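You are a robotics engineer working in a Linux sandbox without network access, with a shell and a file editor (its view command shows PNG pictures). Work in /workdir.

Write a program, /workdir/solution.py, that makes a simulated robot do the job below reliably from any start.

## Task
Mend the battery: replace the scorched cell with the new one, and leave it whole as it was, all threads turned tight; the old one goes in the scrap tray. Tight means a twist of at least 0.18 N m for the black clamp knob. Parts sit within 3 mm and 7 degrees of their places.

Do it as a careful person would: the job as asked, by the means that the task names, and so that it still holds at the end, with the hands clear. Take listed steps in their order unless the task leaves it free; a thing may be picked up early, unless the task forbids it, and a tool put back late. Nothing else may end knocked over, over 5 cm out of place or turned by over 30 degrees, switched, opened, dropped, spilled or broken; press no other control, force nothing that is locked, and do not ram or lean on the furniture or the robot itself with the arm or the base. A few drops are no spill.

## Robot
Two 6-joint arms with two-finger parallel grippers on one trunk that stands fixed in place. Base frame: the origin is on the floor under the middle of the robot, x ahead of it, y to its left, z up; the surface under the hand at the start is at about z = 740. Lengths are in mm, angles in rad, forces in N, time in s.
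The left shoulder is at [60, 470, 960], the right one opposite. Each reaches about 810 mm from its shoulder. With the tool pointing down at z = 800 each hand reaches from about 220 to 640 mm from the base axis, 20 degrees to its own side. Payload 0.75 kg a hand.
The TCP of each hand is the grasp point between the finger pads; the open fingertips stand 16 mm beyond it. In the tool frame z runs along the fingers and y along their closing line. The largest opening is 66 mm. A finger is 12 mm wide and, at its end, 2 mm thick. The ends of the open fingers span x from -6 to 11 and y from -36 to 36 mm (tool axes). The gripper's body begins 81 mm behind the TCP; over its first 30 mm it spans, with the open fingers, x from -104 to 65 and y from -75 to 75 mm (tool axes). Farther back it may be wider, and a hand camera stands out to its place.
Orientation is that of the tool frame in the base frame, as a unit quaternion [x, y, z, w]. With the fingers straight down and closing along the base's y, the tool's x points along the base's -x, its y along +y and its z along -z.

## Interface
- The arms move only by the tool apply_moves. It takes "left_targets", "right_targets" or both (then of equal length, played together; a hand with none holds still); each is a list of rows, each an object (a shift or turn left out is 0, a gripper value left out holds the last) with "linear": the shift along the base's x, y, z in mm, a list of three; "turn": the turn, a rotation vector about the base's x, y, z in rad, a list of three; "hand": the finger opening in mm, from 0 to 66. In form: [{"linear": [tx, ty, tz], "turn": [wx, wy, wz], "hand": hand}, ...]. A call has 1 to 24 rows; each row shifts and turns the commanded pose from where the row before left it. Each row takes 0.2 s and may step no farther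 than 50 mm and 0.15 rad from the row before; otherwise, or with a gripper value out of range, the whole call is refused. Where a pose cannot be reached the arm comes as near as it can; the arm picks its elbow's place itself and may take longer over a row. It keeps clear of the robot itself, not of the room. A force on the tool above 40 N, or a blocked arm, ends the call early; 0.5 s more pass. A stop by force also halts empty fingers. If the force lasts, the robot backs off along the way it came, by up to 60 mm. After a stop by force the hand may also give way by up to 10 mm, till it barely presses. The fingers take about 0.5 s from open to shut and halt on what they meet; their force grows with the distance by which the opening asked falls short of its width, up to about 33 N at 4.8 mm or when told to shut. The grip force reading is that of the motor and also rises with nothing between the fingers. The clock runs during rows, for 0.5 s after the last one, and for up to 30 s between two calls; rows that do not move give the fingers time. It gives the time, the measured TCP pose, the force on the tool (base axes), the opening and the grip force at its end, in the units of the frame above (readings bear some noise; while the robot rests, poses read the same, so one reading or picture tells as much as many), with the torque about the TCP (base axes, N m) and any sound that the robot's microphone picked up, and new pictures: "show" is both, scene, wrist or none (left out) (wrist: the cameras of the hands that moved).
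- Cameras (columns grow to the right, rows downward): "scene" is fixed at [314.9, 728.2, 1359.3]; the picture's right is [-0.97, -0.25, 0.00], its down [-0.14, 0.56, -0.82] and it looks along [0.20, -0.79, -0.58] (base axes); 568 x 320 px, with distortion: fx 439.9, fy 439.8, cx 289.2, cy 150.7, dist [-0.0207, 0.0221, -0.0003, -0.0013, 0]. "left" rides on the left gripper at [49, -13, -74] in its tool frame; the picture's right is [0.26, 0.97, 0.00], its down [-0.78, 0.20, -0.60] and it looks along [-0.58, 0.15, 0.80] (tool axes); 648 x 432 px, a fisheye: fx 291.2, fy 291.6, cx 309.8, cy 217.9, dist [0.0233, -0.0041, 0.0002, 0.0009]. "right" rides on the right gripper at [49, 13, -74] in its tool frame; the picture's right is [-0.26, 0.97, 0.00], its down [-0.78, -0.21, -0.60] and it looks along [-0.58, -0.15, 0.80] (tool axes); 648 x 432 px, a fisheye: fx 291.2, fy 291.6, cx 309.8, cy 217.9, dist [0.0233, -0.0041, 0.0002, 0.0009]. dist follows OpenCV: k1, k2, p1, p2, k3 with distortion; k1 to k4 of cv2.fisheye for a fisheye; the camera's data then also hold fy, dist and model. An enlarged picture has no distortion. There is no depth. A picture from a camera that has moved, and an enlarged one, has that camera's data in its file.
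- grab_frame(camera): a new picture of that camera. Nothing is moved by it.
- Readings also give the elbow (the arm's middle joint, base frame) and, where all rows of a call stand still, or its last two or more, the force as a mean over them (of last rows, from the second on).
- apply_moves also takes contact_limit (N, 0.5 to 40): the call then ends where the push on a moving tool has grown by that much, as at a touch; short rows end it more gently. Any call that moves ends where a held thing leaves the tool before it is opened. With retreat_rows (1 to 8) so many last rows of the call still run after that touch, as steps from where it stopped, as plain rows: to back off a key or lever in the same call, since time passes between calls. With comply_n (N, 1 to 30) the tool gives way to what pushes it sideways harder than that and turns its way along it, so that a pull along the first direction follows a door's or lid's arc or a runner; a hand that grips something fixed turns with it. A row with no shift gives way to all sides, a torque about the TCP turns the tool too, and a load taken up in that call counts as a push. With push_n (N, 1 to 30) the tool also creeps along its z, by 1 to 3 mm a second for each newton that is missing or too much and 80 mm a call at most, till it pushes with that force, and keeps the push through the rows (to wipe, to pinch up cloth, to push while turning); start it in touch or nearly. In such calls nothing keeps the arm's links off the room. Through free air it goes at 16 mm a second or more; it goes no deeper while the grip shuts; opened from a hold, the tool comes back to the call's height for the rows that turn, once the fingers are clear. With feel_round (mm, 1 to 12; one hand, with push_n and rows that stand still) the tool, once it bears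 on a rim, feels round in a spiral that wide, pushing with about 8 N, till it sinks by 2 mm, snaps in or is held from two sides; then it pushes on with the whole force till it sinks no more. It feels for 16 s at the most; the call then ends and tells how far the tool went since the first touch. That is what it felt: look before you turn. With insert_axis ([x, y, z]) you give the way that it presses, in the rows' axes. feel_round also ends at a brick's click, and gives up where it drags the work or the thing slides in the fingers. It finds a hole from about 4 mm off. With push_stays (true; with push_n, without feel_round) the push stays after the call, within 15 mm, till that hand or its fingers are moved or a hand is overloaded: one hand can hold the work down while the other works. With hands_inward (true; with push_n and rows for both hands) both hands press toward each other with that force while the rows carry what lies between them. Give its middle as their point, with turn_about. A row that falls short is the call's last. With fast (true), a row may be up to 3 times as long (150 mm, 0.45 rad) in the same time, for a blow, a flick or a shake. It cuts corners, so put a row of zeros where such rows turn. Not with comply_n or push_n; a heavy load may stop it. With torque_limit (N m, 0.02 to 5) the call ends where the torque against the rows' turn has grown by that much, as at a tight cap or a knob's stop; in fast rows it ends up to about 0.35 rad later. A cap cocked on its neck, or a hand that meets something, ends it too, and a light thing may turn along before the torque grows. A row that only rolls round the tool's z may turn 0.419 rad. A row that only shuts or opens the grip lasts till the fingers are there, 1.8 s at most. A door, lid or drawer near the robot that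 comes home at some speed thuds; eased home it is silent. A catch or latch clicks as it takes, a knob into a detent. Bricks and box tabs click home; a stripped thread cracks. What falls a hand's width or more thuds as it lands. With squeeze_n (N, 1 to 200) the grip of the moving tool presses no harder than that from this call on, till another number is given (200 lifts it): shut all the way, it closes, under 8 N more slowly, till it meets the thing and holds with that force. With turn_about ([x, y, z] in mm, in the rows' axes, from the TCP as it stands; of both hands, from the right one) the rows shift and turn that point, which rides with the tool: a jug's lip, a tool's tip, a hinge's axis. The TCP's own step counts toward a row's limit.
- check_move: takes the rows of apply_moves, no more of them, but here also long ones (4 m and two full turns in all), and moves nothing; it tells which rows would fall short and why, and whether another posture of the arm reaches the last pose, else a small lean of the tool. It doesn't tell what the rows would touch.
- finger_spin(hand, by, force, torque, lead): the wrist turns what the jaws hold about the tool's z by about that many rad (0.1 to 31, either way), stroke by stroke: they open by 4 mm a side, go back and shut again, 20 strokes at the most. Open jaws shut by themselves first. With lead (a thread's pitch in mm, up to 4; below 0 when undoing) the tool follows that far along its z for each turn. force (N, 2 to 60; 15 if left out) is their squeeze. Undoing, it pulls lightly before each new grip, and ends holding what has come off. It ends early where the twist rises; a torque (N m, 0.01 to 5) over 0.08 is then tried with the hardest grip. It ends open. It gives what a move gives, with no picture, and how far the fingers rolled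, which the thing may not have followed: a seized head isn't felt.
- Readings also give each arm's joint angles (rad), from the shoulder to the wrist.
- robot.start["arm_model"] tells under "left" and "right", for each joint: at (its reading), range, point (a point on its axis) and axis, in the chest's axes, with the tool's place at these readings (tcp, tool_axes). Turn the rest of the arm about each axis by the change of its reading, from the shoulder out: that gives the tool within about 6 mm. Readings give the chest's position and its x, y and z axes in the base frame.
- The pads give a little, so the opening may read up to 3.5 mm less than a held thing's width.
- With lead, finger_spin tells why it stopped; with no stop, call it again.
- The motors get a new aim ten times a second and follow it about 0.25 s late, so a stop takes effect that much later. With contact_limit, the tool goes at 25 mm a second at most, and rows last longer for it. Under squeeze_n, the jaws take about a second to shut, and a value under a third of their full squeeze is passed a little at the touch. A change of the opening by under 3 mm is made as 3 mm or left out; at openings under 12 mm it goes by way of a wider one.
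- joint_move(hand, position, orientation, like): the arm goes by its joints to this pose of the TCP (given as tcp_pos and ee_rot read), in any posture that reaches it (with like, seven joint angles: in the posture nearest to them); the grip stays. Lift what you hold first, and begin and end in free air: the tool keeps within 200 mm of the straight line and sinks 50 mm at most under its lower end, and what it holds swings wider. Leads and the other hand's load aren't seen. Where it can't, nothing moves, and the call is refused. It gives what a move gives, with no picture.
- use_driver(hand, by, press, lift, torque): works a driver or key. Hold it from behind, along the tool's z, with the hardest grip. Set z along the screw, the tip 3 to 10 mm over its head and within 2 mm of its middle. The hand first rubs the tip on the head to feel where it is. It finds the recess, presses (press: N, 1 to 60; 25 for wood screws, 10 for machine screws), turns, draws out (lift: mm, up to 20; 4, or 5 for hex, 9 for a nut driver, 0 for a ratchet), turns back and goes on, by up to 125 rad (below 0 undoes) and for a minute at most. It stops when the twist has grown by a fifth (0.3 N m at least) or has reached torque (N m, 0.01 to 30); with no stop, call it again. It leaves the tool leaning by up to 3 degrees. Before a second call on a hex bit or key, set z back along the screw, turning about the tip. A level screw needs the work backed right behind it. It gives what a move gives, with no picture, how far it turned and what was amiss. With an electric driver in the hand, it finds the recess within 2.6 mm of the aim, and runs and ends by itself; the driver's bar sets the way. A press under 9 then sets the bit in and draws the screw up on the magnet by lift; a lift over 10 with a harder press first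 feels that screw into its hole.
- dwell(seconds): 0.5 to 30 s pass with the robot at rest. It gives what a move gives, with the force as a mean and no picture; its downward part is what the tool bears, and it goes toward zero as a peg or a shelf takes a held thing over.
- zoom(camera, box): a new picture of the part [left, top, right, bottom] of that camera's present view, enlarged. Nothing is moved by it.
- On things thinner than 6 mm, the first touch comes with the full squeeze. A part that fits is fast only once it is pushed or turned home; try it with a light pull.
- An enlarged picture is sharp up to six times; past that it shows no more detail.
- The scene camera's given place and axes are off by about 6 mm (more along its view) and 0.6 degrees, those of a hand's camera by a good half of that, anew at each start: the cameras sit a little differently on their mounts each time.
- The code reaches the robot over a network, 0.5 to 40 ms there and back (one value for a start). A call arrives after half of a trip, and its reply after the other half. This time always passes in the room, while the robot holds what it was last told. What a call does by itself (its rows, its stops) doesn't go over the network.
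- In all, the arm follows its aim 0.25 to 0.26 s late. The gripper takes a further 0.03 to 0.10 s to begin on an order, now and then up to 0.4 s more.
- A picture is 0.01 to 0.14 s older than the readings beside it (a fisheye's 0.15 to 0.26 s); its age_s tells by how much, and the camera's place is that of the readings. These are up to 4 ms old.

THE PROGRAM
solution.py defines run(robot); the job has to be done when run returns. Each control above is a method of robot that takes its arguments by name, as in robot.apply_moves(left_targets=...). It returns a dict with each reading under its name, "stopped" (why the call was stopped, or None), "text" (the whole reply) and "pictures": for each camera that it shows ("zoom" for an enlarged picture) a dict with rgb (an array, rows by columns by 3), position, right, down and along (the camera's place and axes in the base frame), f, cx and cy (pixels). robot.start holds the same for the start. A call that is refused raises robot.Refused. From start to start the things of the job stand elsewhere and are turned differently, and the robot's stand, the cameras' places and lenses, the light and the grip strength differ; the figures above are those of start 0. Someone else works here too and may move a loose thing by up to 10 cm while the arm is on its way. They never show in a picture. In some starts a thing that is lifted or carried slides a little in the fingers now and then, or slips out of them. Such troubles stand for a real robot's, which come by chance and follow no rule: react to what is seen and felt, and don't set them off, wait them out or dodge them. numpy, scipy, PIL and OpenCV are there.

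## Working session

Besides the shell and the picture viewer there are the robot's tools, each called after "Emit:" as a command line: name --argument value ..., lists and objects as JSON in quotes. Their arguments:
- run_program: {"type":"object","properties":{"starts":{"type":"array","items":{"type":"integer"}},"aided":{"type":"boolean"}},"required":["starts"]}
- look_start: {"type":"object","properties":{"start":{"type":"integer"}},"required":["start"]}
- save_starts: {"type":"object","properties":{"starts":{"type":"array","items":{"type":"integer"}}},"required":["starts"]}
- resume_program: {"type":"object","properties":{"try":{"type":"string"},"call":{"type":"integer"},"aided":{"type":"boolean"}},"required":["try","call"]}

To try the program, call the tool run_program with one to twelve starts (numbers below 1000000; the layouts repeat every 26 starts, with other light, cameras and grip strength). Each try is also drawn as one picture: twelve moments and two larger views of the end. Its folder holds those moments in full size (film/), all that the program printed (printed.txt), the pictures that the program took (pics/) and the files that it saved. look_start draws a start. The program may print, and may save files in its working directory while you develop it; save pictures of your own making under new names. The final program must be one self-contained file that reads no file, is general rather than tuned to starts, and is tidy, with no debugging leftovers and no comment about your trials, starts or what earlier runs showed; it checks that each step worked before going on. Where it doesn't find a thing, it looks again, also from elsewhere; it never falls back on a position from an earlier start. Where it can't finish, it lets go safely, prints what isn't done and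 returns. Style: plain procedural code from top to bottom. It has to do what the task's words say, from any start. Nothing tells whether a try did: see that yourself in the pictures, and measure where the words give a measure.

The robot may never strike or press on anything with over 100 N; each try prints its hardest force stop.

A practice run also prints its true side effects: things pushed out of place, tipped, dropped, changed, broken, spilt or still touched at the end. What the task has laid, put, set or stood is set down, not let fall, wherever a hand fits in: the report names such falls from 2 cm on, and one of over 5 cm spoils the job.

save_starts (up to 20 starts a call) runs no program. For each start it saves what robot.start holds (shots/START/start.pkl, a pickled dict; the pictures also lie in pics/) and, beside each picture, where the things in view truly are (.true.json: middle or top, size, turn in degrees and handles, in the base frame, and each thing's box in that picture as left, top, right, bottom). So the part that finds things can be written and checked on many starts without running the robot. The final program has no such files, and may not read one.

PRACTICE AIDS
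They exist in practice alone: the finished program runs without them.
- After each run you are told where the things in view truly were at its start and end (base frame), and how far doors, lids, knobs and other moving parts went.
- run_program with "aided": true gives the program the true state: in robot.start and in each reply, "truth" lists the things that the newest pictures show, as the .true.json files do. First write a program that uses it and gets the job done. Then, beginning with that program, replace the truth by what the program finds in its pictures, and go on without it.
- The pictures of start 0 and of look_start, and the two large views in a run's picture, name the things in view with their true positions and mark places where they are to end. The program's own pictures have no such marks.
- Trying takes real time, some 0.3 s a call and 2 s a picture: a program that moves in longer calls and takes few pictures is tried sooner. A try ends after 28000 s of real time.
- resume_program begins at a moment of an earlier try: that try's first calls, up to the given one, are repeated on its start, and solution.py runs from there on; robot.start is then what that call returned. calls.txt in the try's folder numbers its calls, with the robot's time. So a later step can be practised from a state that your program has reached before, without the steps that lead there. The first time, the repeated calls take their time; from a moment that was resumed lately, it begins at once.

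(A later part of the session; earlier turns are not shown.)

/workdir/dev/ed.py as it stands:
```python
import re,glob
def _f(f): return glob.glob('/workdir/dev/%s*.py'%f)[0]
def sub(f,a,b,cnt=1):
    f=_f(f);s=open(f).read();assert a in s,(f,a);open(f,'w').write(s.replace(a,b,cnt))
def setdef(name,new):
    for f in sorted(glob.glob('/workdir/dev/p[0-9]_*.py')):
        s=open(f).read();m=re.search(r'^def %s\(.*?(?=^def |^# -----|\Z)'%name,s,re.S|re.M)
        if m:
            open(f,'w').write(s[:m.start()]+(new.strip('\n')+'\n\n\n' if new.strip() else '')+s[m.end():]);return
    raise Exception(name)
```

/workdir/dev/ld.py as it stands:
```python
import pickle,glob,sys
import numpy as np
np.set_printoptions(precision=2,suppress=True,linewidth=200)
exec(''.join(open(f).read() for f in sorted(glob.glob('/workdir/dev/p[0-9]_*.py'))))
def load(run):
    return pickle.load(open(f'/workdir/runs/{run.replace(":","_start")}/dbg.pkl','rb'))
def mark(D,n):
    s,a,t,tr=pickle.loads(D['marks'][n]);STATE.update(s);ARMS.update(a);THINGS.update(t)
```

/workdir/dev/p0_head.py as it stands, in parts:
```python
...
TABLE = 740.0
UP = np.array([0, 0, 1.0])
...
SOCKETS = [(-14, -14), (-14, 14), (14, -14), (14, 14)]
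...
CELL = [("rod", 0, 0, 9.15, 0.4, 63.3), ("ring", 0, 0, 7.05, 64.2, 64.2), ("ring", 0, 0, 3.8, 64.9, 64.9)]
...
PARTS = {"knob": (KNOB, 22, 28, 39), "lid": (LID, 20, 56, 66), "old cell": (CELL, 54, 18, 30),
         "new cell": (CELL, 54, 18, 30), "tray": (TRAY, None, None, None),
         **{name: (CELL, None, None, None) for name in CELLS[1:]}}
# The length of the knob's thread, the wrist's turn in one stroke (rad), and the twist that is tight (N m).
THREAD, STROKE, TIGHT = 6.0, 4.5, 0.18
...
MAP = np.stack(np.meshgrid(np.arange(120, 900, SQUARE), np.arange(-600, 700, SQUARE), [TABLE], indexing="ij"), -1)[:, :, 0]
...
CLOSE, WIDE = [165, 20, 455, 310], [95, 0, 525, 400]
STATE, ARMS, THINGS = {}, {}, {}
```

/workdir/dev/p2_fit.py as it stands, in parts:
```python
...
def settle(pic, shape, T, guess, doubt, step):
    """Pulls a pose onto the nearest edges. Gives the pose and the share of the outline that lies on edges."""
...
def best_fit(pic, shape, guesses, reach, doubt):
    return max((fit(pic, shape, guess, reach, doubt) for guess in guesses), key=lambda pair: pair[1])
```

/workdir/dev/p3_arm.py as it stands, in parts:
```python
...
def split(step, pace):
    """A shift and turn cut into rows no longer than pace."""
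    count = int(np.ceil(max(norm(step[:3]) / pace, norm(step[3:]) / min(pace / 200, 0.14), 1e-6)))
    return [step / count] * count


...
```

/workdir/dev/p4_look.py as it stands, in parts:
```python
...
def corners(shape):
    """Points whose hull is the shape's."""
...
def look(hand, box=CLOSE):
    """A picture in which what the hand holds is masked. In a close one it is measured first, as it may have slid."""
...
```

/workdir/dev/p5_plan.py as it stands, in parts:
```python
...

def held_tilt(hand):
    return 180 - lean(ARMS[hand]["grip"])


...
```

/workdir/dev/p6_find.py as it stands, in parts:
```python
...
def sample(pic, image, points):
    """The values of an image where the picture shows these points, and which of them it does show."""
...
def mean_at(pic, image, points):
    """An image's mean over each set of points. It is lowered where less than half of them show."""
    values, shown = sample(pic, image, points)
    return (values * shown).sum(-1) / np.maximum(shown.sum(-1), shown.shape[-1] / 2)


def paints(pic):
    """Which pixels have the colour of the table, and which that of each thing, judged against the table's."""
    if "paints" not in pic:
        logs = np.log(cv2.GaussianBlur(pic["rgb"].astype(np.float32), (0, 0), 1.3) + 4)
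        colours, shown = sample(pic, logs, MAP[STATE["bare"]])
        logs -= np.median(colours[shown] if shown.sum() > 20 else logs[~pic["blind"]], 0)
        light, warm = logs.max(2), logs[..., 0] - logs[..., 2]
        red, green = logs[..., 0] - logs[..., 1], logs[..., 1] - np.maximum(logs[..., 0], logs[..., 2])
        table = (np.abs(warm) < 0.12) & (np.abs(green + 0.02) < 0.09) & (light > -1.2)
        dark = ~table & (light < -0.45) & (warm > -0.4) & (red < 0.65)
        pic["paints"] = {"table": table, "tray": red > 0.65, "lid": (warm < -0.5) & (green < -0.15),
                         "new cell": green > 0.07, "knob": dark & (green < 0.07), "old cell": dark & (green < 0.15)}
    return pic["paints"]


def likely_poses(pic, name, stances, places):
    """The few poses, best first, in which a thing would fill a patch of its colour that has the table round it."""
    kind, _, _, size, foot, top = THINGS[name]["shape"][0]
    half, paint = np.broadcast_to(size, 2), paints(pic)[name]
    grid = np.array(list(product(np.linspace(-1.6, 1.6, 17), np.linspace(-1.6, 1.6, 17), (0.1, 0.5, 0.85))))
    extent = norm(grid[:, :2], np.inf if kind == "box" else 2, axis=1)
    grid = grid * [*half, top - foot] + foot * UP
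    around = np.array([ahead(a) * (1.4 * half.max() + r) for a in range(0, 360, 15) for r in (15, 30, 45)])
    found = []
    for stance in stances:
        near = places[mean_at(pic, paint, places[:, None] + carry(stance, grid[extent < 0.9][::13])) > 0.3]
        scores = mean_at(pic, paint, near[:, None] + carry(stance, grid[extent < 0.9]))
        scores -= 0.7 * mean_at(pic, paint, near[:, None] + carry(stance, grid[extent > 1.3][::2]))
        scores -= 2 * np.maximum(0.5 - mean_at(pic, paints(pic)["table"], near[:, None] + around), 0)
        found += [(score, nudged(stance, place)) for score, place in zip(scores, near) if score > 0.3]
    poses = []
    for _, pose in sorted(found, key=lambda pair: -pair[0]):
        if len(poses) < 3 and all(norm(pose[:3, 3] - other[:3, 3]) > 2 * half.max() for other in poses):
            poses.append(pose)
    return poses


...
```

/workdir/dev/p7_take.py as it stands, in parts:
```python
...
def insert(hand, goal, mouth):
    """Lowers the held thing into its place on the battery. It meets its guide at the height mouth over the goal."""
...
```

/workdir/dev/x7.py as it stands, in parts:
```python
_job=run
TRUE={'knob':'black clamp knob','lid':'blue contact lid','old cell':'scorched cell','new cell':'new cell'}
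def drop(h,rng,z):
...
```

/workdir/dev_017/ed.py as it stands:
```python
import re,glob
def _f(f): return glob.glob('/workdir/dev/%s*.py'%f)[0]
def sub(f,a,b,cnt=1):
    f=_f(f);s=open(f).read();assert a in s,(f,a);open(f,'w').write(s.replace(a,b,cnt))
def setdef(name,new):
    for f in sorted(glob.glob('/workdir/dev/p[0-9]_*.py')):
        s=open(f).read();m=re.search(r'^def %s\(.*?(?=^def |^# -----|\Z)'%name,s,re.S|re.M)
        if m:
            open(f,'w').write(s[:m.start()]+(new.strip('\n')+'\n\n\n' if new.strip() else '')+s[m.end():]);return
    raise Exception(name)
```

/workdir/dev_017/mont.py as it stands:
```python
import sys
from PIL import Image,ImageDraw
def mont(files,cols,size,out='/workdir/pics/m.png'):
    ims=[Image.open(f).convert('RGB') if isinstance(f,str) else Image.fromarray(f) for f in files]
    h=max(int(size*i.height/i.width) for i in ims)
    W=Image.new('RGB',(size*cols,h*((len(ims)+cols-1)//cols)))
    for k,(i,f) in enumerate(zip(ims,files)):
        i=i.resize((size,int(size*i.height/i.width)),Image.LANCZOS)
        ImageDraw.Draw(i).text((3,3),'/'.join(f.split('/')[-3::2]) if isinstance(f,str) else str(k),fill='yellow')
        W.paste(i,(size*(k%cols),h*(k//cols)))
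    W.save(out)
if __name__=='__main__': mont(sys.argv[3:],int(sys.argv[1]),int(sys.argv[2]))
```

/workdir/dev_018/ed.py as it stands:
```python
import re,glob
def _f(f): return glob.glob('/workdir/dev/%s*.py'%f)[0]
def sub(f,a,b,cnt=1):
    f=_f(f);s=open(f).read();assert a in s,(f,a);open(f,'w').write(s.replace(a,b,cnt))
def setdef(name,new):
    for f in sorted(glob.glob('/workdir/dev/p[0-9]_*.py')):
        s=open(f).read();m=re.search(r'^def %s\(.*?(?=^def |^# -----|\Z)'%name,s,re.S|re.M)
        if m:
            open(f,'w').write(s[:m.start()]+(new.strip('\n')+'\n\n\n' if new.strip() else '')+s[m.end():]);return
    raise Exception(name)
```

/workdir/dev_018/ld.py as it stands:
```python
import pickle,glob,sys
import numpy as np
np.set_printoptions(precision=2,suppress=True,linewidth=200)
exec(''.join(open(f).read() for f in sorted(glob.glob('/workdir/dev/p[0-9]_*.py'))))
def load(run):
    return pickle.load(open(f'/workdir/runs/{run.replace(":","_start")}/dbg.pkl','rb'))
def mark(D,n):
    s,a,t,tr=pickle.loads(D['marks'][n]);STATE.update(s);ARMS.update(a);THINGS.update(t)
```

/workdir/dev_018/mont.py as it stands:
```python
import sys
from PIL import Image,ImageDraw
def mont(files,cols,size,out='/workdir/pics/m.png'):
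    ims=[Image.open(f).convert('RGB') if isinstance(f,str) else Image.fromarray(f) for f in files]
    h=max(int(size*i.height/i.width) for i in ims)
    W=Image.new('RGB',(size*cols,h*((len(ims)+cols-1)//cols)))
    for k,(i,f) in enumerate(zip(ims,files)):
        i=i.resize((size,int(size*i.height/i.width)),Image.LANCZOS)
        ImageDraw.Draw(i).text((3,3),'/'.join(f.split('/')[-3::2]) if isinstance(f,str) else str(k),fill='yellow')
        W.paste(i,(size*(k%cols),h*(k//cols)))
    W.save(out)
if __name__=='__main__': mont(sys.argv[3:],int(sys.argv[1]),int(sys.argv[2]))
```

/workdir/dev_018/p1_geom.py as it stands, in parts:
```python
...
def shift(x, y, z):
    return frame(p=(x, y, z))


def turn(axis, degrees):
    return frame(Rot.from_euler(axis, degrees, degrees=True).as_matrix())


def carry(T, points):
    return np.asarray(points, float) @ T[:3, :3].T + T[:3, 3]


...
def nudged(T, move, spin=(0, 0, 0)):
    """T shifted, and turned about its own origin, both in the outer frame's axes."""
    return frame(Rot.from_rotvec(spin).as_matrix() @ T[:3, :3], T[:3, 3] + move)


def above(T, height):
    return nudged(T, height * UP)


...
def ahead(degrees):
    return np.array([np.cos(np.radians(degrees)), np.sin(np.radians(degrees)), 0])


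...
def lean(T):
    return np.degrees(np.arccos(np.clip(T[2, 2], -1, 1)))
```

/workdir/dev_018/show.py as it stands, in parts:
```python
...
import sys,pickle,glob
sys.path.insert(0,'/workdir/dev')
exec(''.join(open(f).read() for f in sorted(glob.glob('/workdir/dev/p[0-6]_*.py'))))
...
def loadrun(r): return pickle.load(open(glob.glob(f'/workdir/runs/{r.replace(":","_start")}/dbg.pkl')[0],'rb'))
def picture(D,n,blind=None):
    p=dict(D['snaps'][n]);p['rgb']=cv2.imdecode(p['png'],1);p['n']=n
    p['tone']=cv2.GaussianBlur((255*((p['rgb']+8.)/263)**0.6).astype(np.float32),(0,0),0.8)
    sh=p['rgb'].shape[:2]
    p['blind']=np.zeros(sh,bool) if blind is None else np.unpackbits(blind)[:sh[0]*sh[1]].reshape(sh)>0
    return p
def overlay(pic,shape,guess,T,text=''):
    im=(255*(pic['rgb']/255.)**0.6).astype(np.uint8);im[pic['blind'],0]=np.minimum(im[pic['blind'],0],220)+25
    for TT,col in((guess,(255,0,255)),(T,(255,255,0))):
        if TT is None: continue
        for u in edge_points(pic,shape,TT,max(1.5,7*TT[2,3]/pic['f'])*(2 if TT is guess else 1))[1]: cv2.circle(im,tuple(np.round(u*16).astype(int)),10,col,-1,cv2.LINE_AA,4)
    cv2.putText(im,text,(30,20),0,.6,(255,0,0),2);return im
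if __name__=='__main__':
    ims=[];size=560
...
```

```bash
cd /workdir && python3 dev/show.py 022:5 69 70 72 s560
```

```text
(no output)
```

View /workdir/pics/m.png

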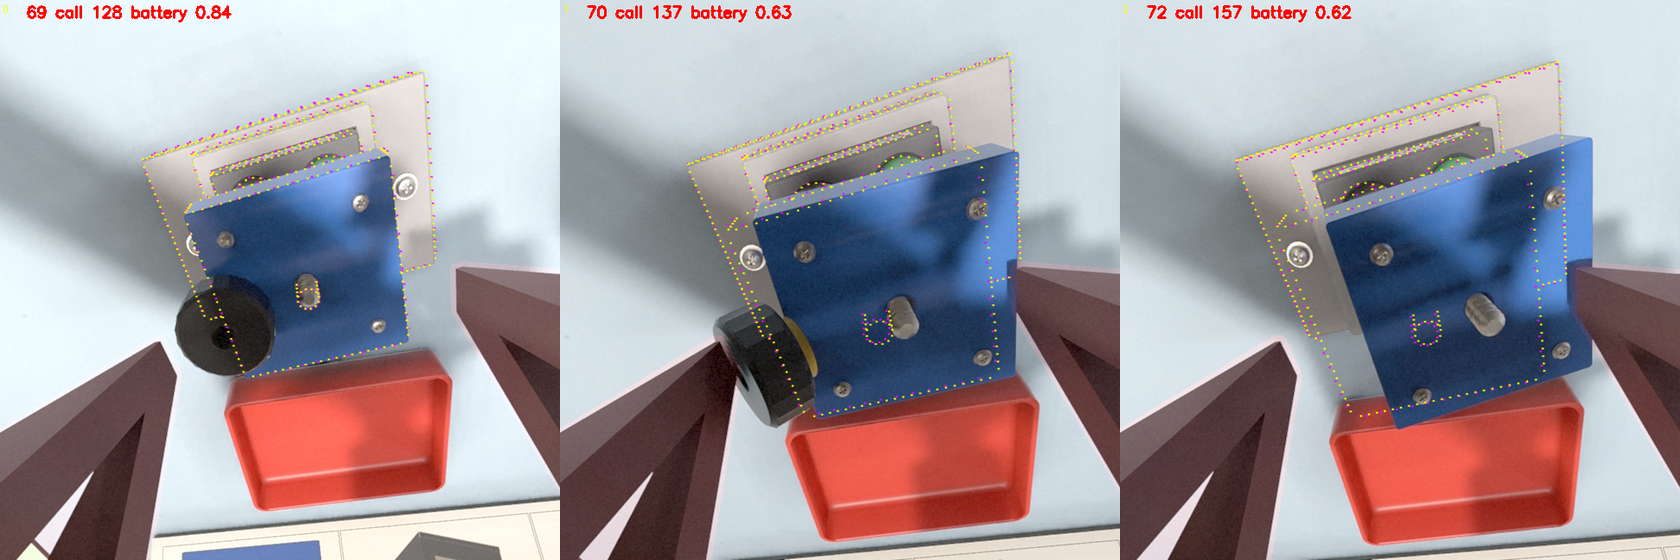

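View /workdir/runs/022_start5/film.png

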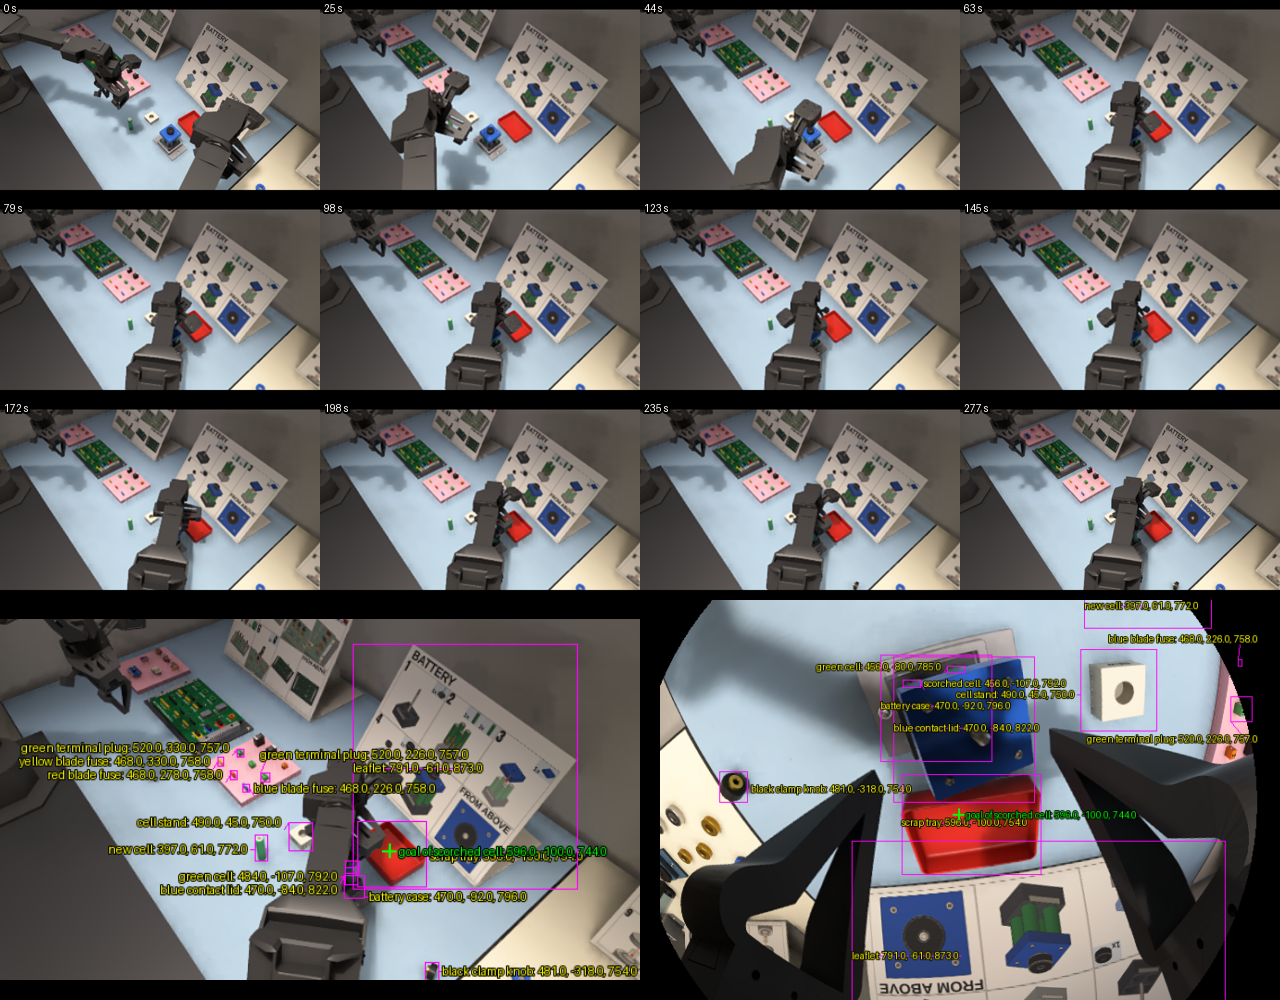

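```bash
cd /workdir && cat > dev/ds.py <<'E'
import re,glob,sys
sys.path.insert(0,'/workdir/dev')
from show import *
exec(''.join(open(f).read() for f in sorted(glob.glob('/workdir/dev/p[0-9]_*.py'))))
TRUE={'knob':'black clamp knob','lid':'blue contact lid','old cell':'scorched cell','new cell':'new cell'}
def cases(run='022'):
    for st in sorted(int(f.split('start')[1]) for f in glob.glob(f'/workdir/runs/{run}_start*')):
        D=loadrun(f'{run}:{st}')
        for m in re.finditer(r'!! view (\w+) (\d+)',open(f'/workdir/runs/{run}_start{st}/printed.txt').read()):
            yield st,D,m[1].replace('_',' '),int(m[2])
def replay(D,n,keep=False):
    s=D['snaps'][n];h=s['hand'];p=picture(D,n)
    if not keep:
        ARMS[h]=pickle.loads(pickle.dumps(s['arm']));THINGS.clear();THINGS.update(pickle.loads(pickle.dumps(s['things'])))
        STATE.update(D['state']);STATE.update(now=s['now'],battery=s['battery'])
        ARMS[h].setdefault('base',np.eye(4));ARMS[h].setdefault('lens',(291.2,[309.8,217.9],np.array([648,432])))
        for k,t in THINGS.items(): t['shape']=PARTS[k][0]
    class R:
        def zoom(self,**k): return dict(pictures=dict(zoom=p))
    STATE['robot']=R();time.sleep=lambda t:0
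    return h,s
if __name__=='__main__':
    ims={}
    for st,D,name,n in cases():
        ims.setdefault((name,st),[]).append(overlay(picture(D,n),None,None,None,f'{st}:{n}'))
    L=[v[min(1,len(v)-1)] for k,v in sorted(ims.items())];print(len(L),L[0].shape)
    mont(L,7,260)
E
python3 dev/ds.py
```

```text
33 (648, 648, 3)
```

View /workdir/pics/m.png

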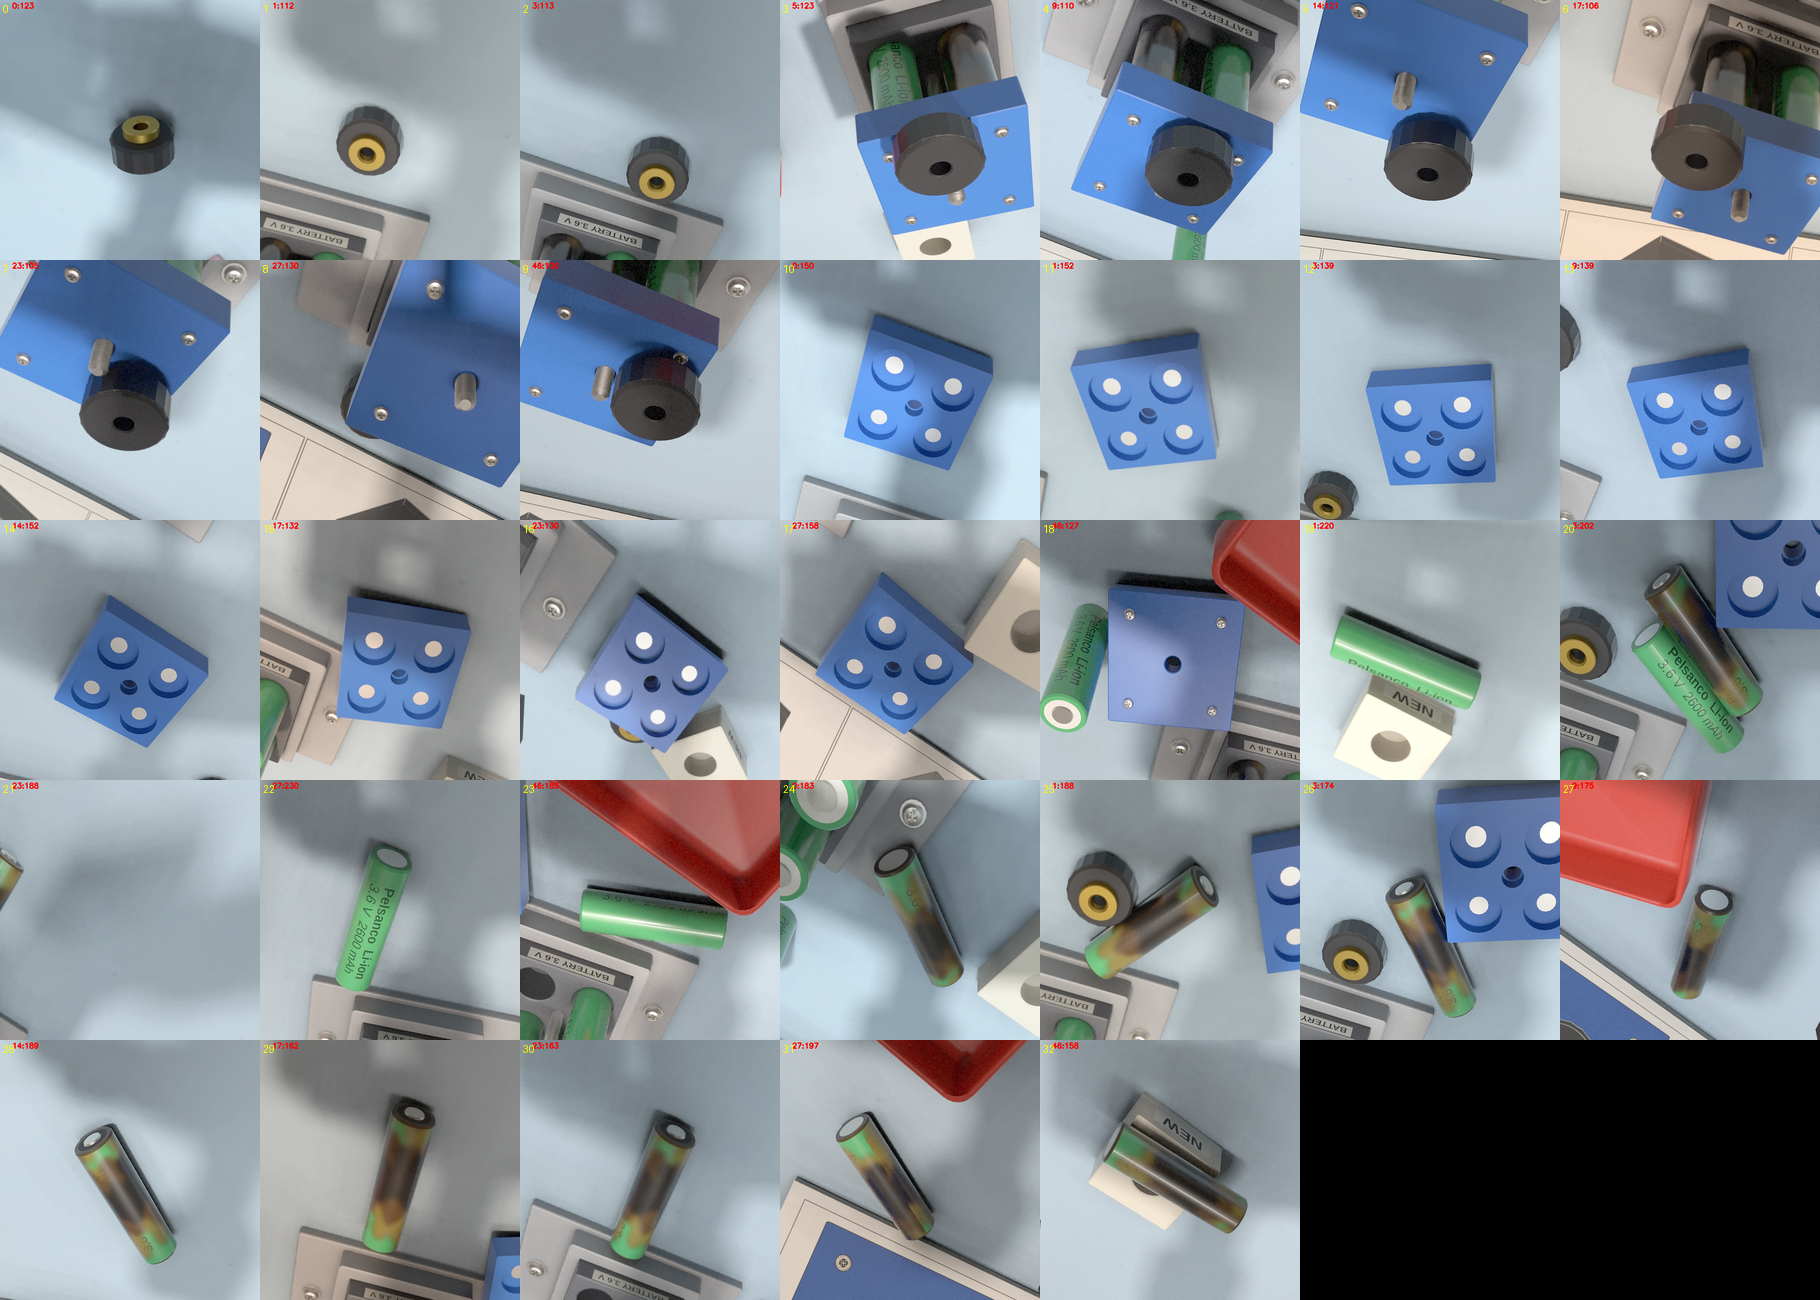

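```bash
cd /workdir && cp -r dev dev_022 && cat > dev/t5.py <<'E'
exec(open('/workdir/dev/ds.py').read().split("if __name__")[0])
ims=[]
want={(3,113),(9,110),(17,106),(3,202),(23,163),(0,183),(46,158),(14,189)}
for st,D,name,n in cases():
    if (st,n) in want:
        h,s=replay(D,n-1);p=look(h,WIDE);P=paints(p)
        im=(255*(p['rgb']/255.)**0.6).astype(np.uint8)
        logs=np.log(cv2.GaussianBlur(p["rgb"].astype(np.float32),(0,0),1.3)+4);c,sh=sample(p,logs,MAP[STATE['bare']]);logs-=np.median(c[sh],0)
        L=logs.max(2)
        o=np.zeros_like(im)+128;o[P['table']]=255;o[P['knob']]=(255,200,0);o[P['knob']&(L<-0.9)]=(255,0,0);o[P['knob']&(L<-1.3)]=0;o[P['lid']]=(0,0,255);o[P['new cell']]=(0,200,0)
        ims+=[im,o]
mont(ims,4,420)
E
python3 dev/t5.py
```

```text
(no output)
```

View /workdir/pics/m.png

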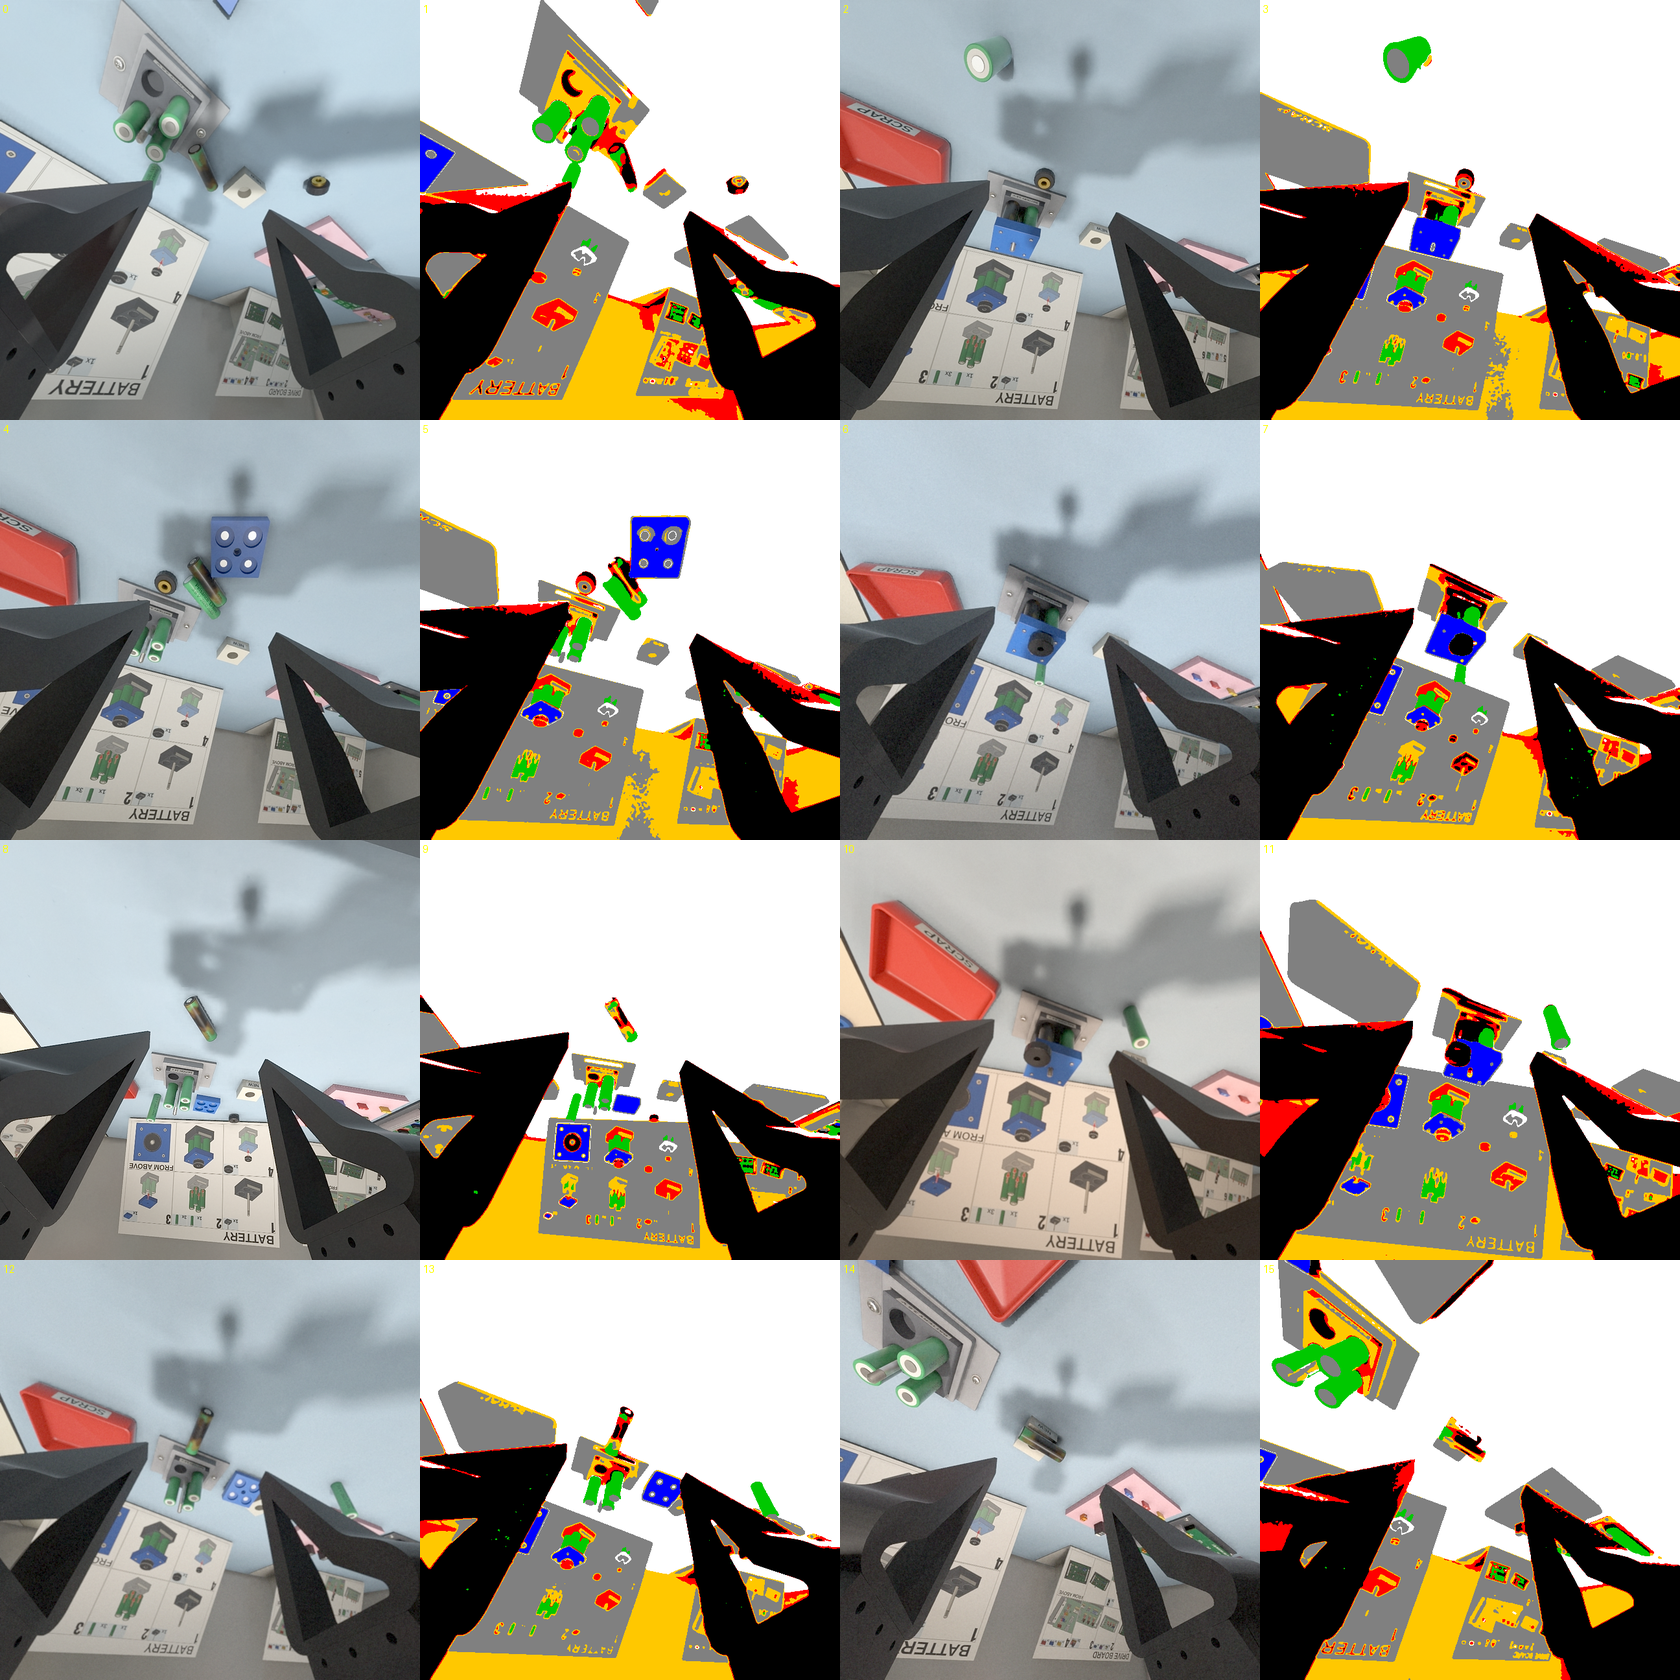

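```bash
cd /workdir/dev && python3 - <<'E'
from ed import *
sub('p0','''# The length of the knob's thread''','''# Edges that only one end of a thing has: the knob's collar, the lid's contacts, the cell's button.
MARKS = {"knob": [("ring", 0, 0, 7, 0, 0)], "lid": [("ring", x, y, 4, 5, 5) for x, y in SOCKETS], "new cell": CELL[2:]}
# The length of the knob's thread''')
sub('p6','''"knob": dark & (green < 0.07), "old cell": dark & (green < 0.15)}''','''"old cell": dark & (green < 0.15),
                         "knob": dark & (green < 0.07) & (light < -0.8) | (warm - red > 0.6)}''')
sub('p5','''def held_tilt(hand):''','''def middle(name):
    return np.mean(THINGS[name]["shape"][0][4:]) * UP


def resting(name, yaw, pitch):
    """A thing's pose when it is tipped by pitch and rests on the ground, with its middle over the origin."""
    T = turn("z", yaw) @ turn("y", pitch) @ shift(*-middle(name))
    return above(T, -min(carry(T, corners(THINGS[name]["shape"]))[:, 2].min(), T[2, 3]))


def held_tilt(hand):''')
setdef('likely_poses','''
def likely_poses(pic, name, stances, places):
    """The poses, best first, in which a thing would fill a patch of its colour that has table or tray round it."""
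    kind, _, _, size, foot, top = THINGS[name]["shape"][0]
    half, paint = np.r_[np.broadcast_to(size, 2), (top - foot) / 2], paints(pic)[name]
    inside = np.array(list(product((-0.6, -0.2, 0.2, 0.6), repeat=3))) * half * ([1.4] * 3 if kind == "box" else [1, 1, 1.4])
    outside = np.array([way for way in product((-1, -0.5, 0, 0.5, 1), repeat=3) if max(np.abs(way)) == 1]) * (half + 5)
    around = np.array([ahead(a) * (1.4 * half.max() + r) for a in range(0, 360, 15) for r in (10, 25, 40)])
    found = []
    for stance in stances:
        inner, outer = carry(stance, inside + middle(name)), carry(stance, outside + middle(name))
        near = places[mean_at(pic, paint, places[:, None] + inner[::9]) > 0.3][:, None]
        scores = mean_at(pic, paint, near + inner) - 0.7 * mean_at(pic, paint, near + outer)
        scores -= 2 * np.maximum(0.4 - mean_at(pic, paints(pic)["table"] | paints(pic)["tray"], near + around), 0)
        found += [(score, nudged(stance, place)) for score, place in zip(scores, near[:, 0]) if score > 0.3]
    return [pose for _, pose in sorted(found, key=lambda pair: -pair[0])]
''')
E
cat > t6.py <<'E'
exec(open('/workdir/dev/ds.py').read().split("if __name__")[0])
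for st,D,name,n in cases():
    if (name,st) in(('knob',1),('knob',3),('lid',0),('lid',3),('lid',14)):
        h,s=replay(D,n);p=look(h,WIDE);t=s['truth'][TRUE[name]]
        gs=[inv(p['pose'])@nudged(resting(name,y,180),(*t['centre'][:2],TABLE)) for y in range(0,90 if name=='lid' else 1,10)]
        T,sh=best_fit(p,THINGS[name]['shape'],gs,20,(12,3,6))
        r=[]
        for rad in np.arange(3,9,0.25) if name=='lid' else np.arange(6,9,.25):
            for z in np.arange(-1.5,7,0.5):
                m=[("ring",x,y,rad,z,z) for x,y in (SOCKETS if name=='lid' else [(0,0)])]
                r.append((round(settle(p,m,T,T,(0.03,0.03,0.03),0.8)[1],2),rad,z))
        print(st,name,n,round(sh,2),round(lean(p['pose']@T)),np.array(sorted(r)[-2:]).ravel())
E
python3 t6.py
python3 - <<'E'
exec(open('/workdir/dev/ld.py').read())
import re
mx=[]
for f in sorted(glob.glob('/workdir/runs/01[89]_start*/printed.txt')):
    if any(k in f for k in('019_start46','018_start27','018_start33')): continue
    cur=[];
    for l in open(f):
        if l.startswith('       st'): cur.append(float(l.split()[-1]))
        elif l.startswith('  go_exactly'): mx+=cur;cur=[]
        elif l.startswith(('  lower','  rise')): cur=[]
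print(len(mx),np.sort(mx)[-20:])
E
```

```text
0 lid 147 0.93 179 [0.94 4.   4.5  1.   4.   5.  ]
0 lid 150 0.96 179 [0.9 4.  4.5 1.  4.  5. ]
0 lid 153 0.96 179 [0.88 4.   4.5  1.   4.   5.  ]
1 knob 109 0.76 178 [0.67 7.75 0.   0.83 8.   0.5 ]
1 knob 112 0.82 180 [0.78 8.   0.   0.94 7.75 0.  ]
1 knob 115 0.79 179 [0.74 8.   0.   0.96 7.75 0.  ]
3 knob 110 0.74 178 [0.72 7.75 0.5  0.79 8.   1.  ]
3 knob 113 0.83 180 [0.82 7.75 0.   0.93 7.75 0.5 ]
3 knob 116 0.85 179 [0.8  7.5  0.   0.99 7.75 0.  ]
3 lid 136 0.94 179 [0.92 4.   4.5  1.   4.   5.  ]
3 lid 139 0.78 178 [0.52 3.75 5.   0.6  4.   5.  ]
3 lid 142 0.9 178 [0.87 4.   4.5  0.99 4.   5.  ]
14 lid 149 0.62 177 [0.44 3.75 5.   0.46 4.   5.  ]
14 lid 152 0.96 180 [0.87 4.   4.5  1.   4.   5.  ]
14 lid 155 0.95 180 [0.84 4.   4.5  1.   4.   5.  ]
2374 [2.9 2.9 2.9 3.  3.  3.  3.  3.1 3.1 3.1 3.2 3.2 3.2 3.3 3.3 3.3 3.4 3.5 3.5 3.7]
```

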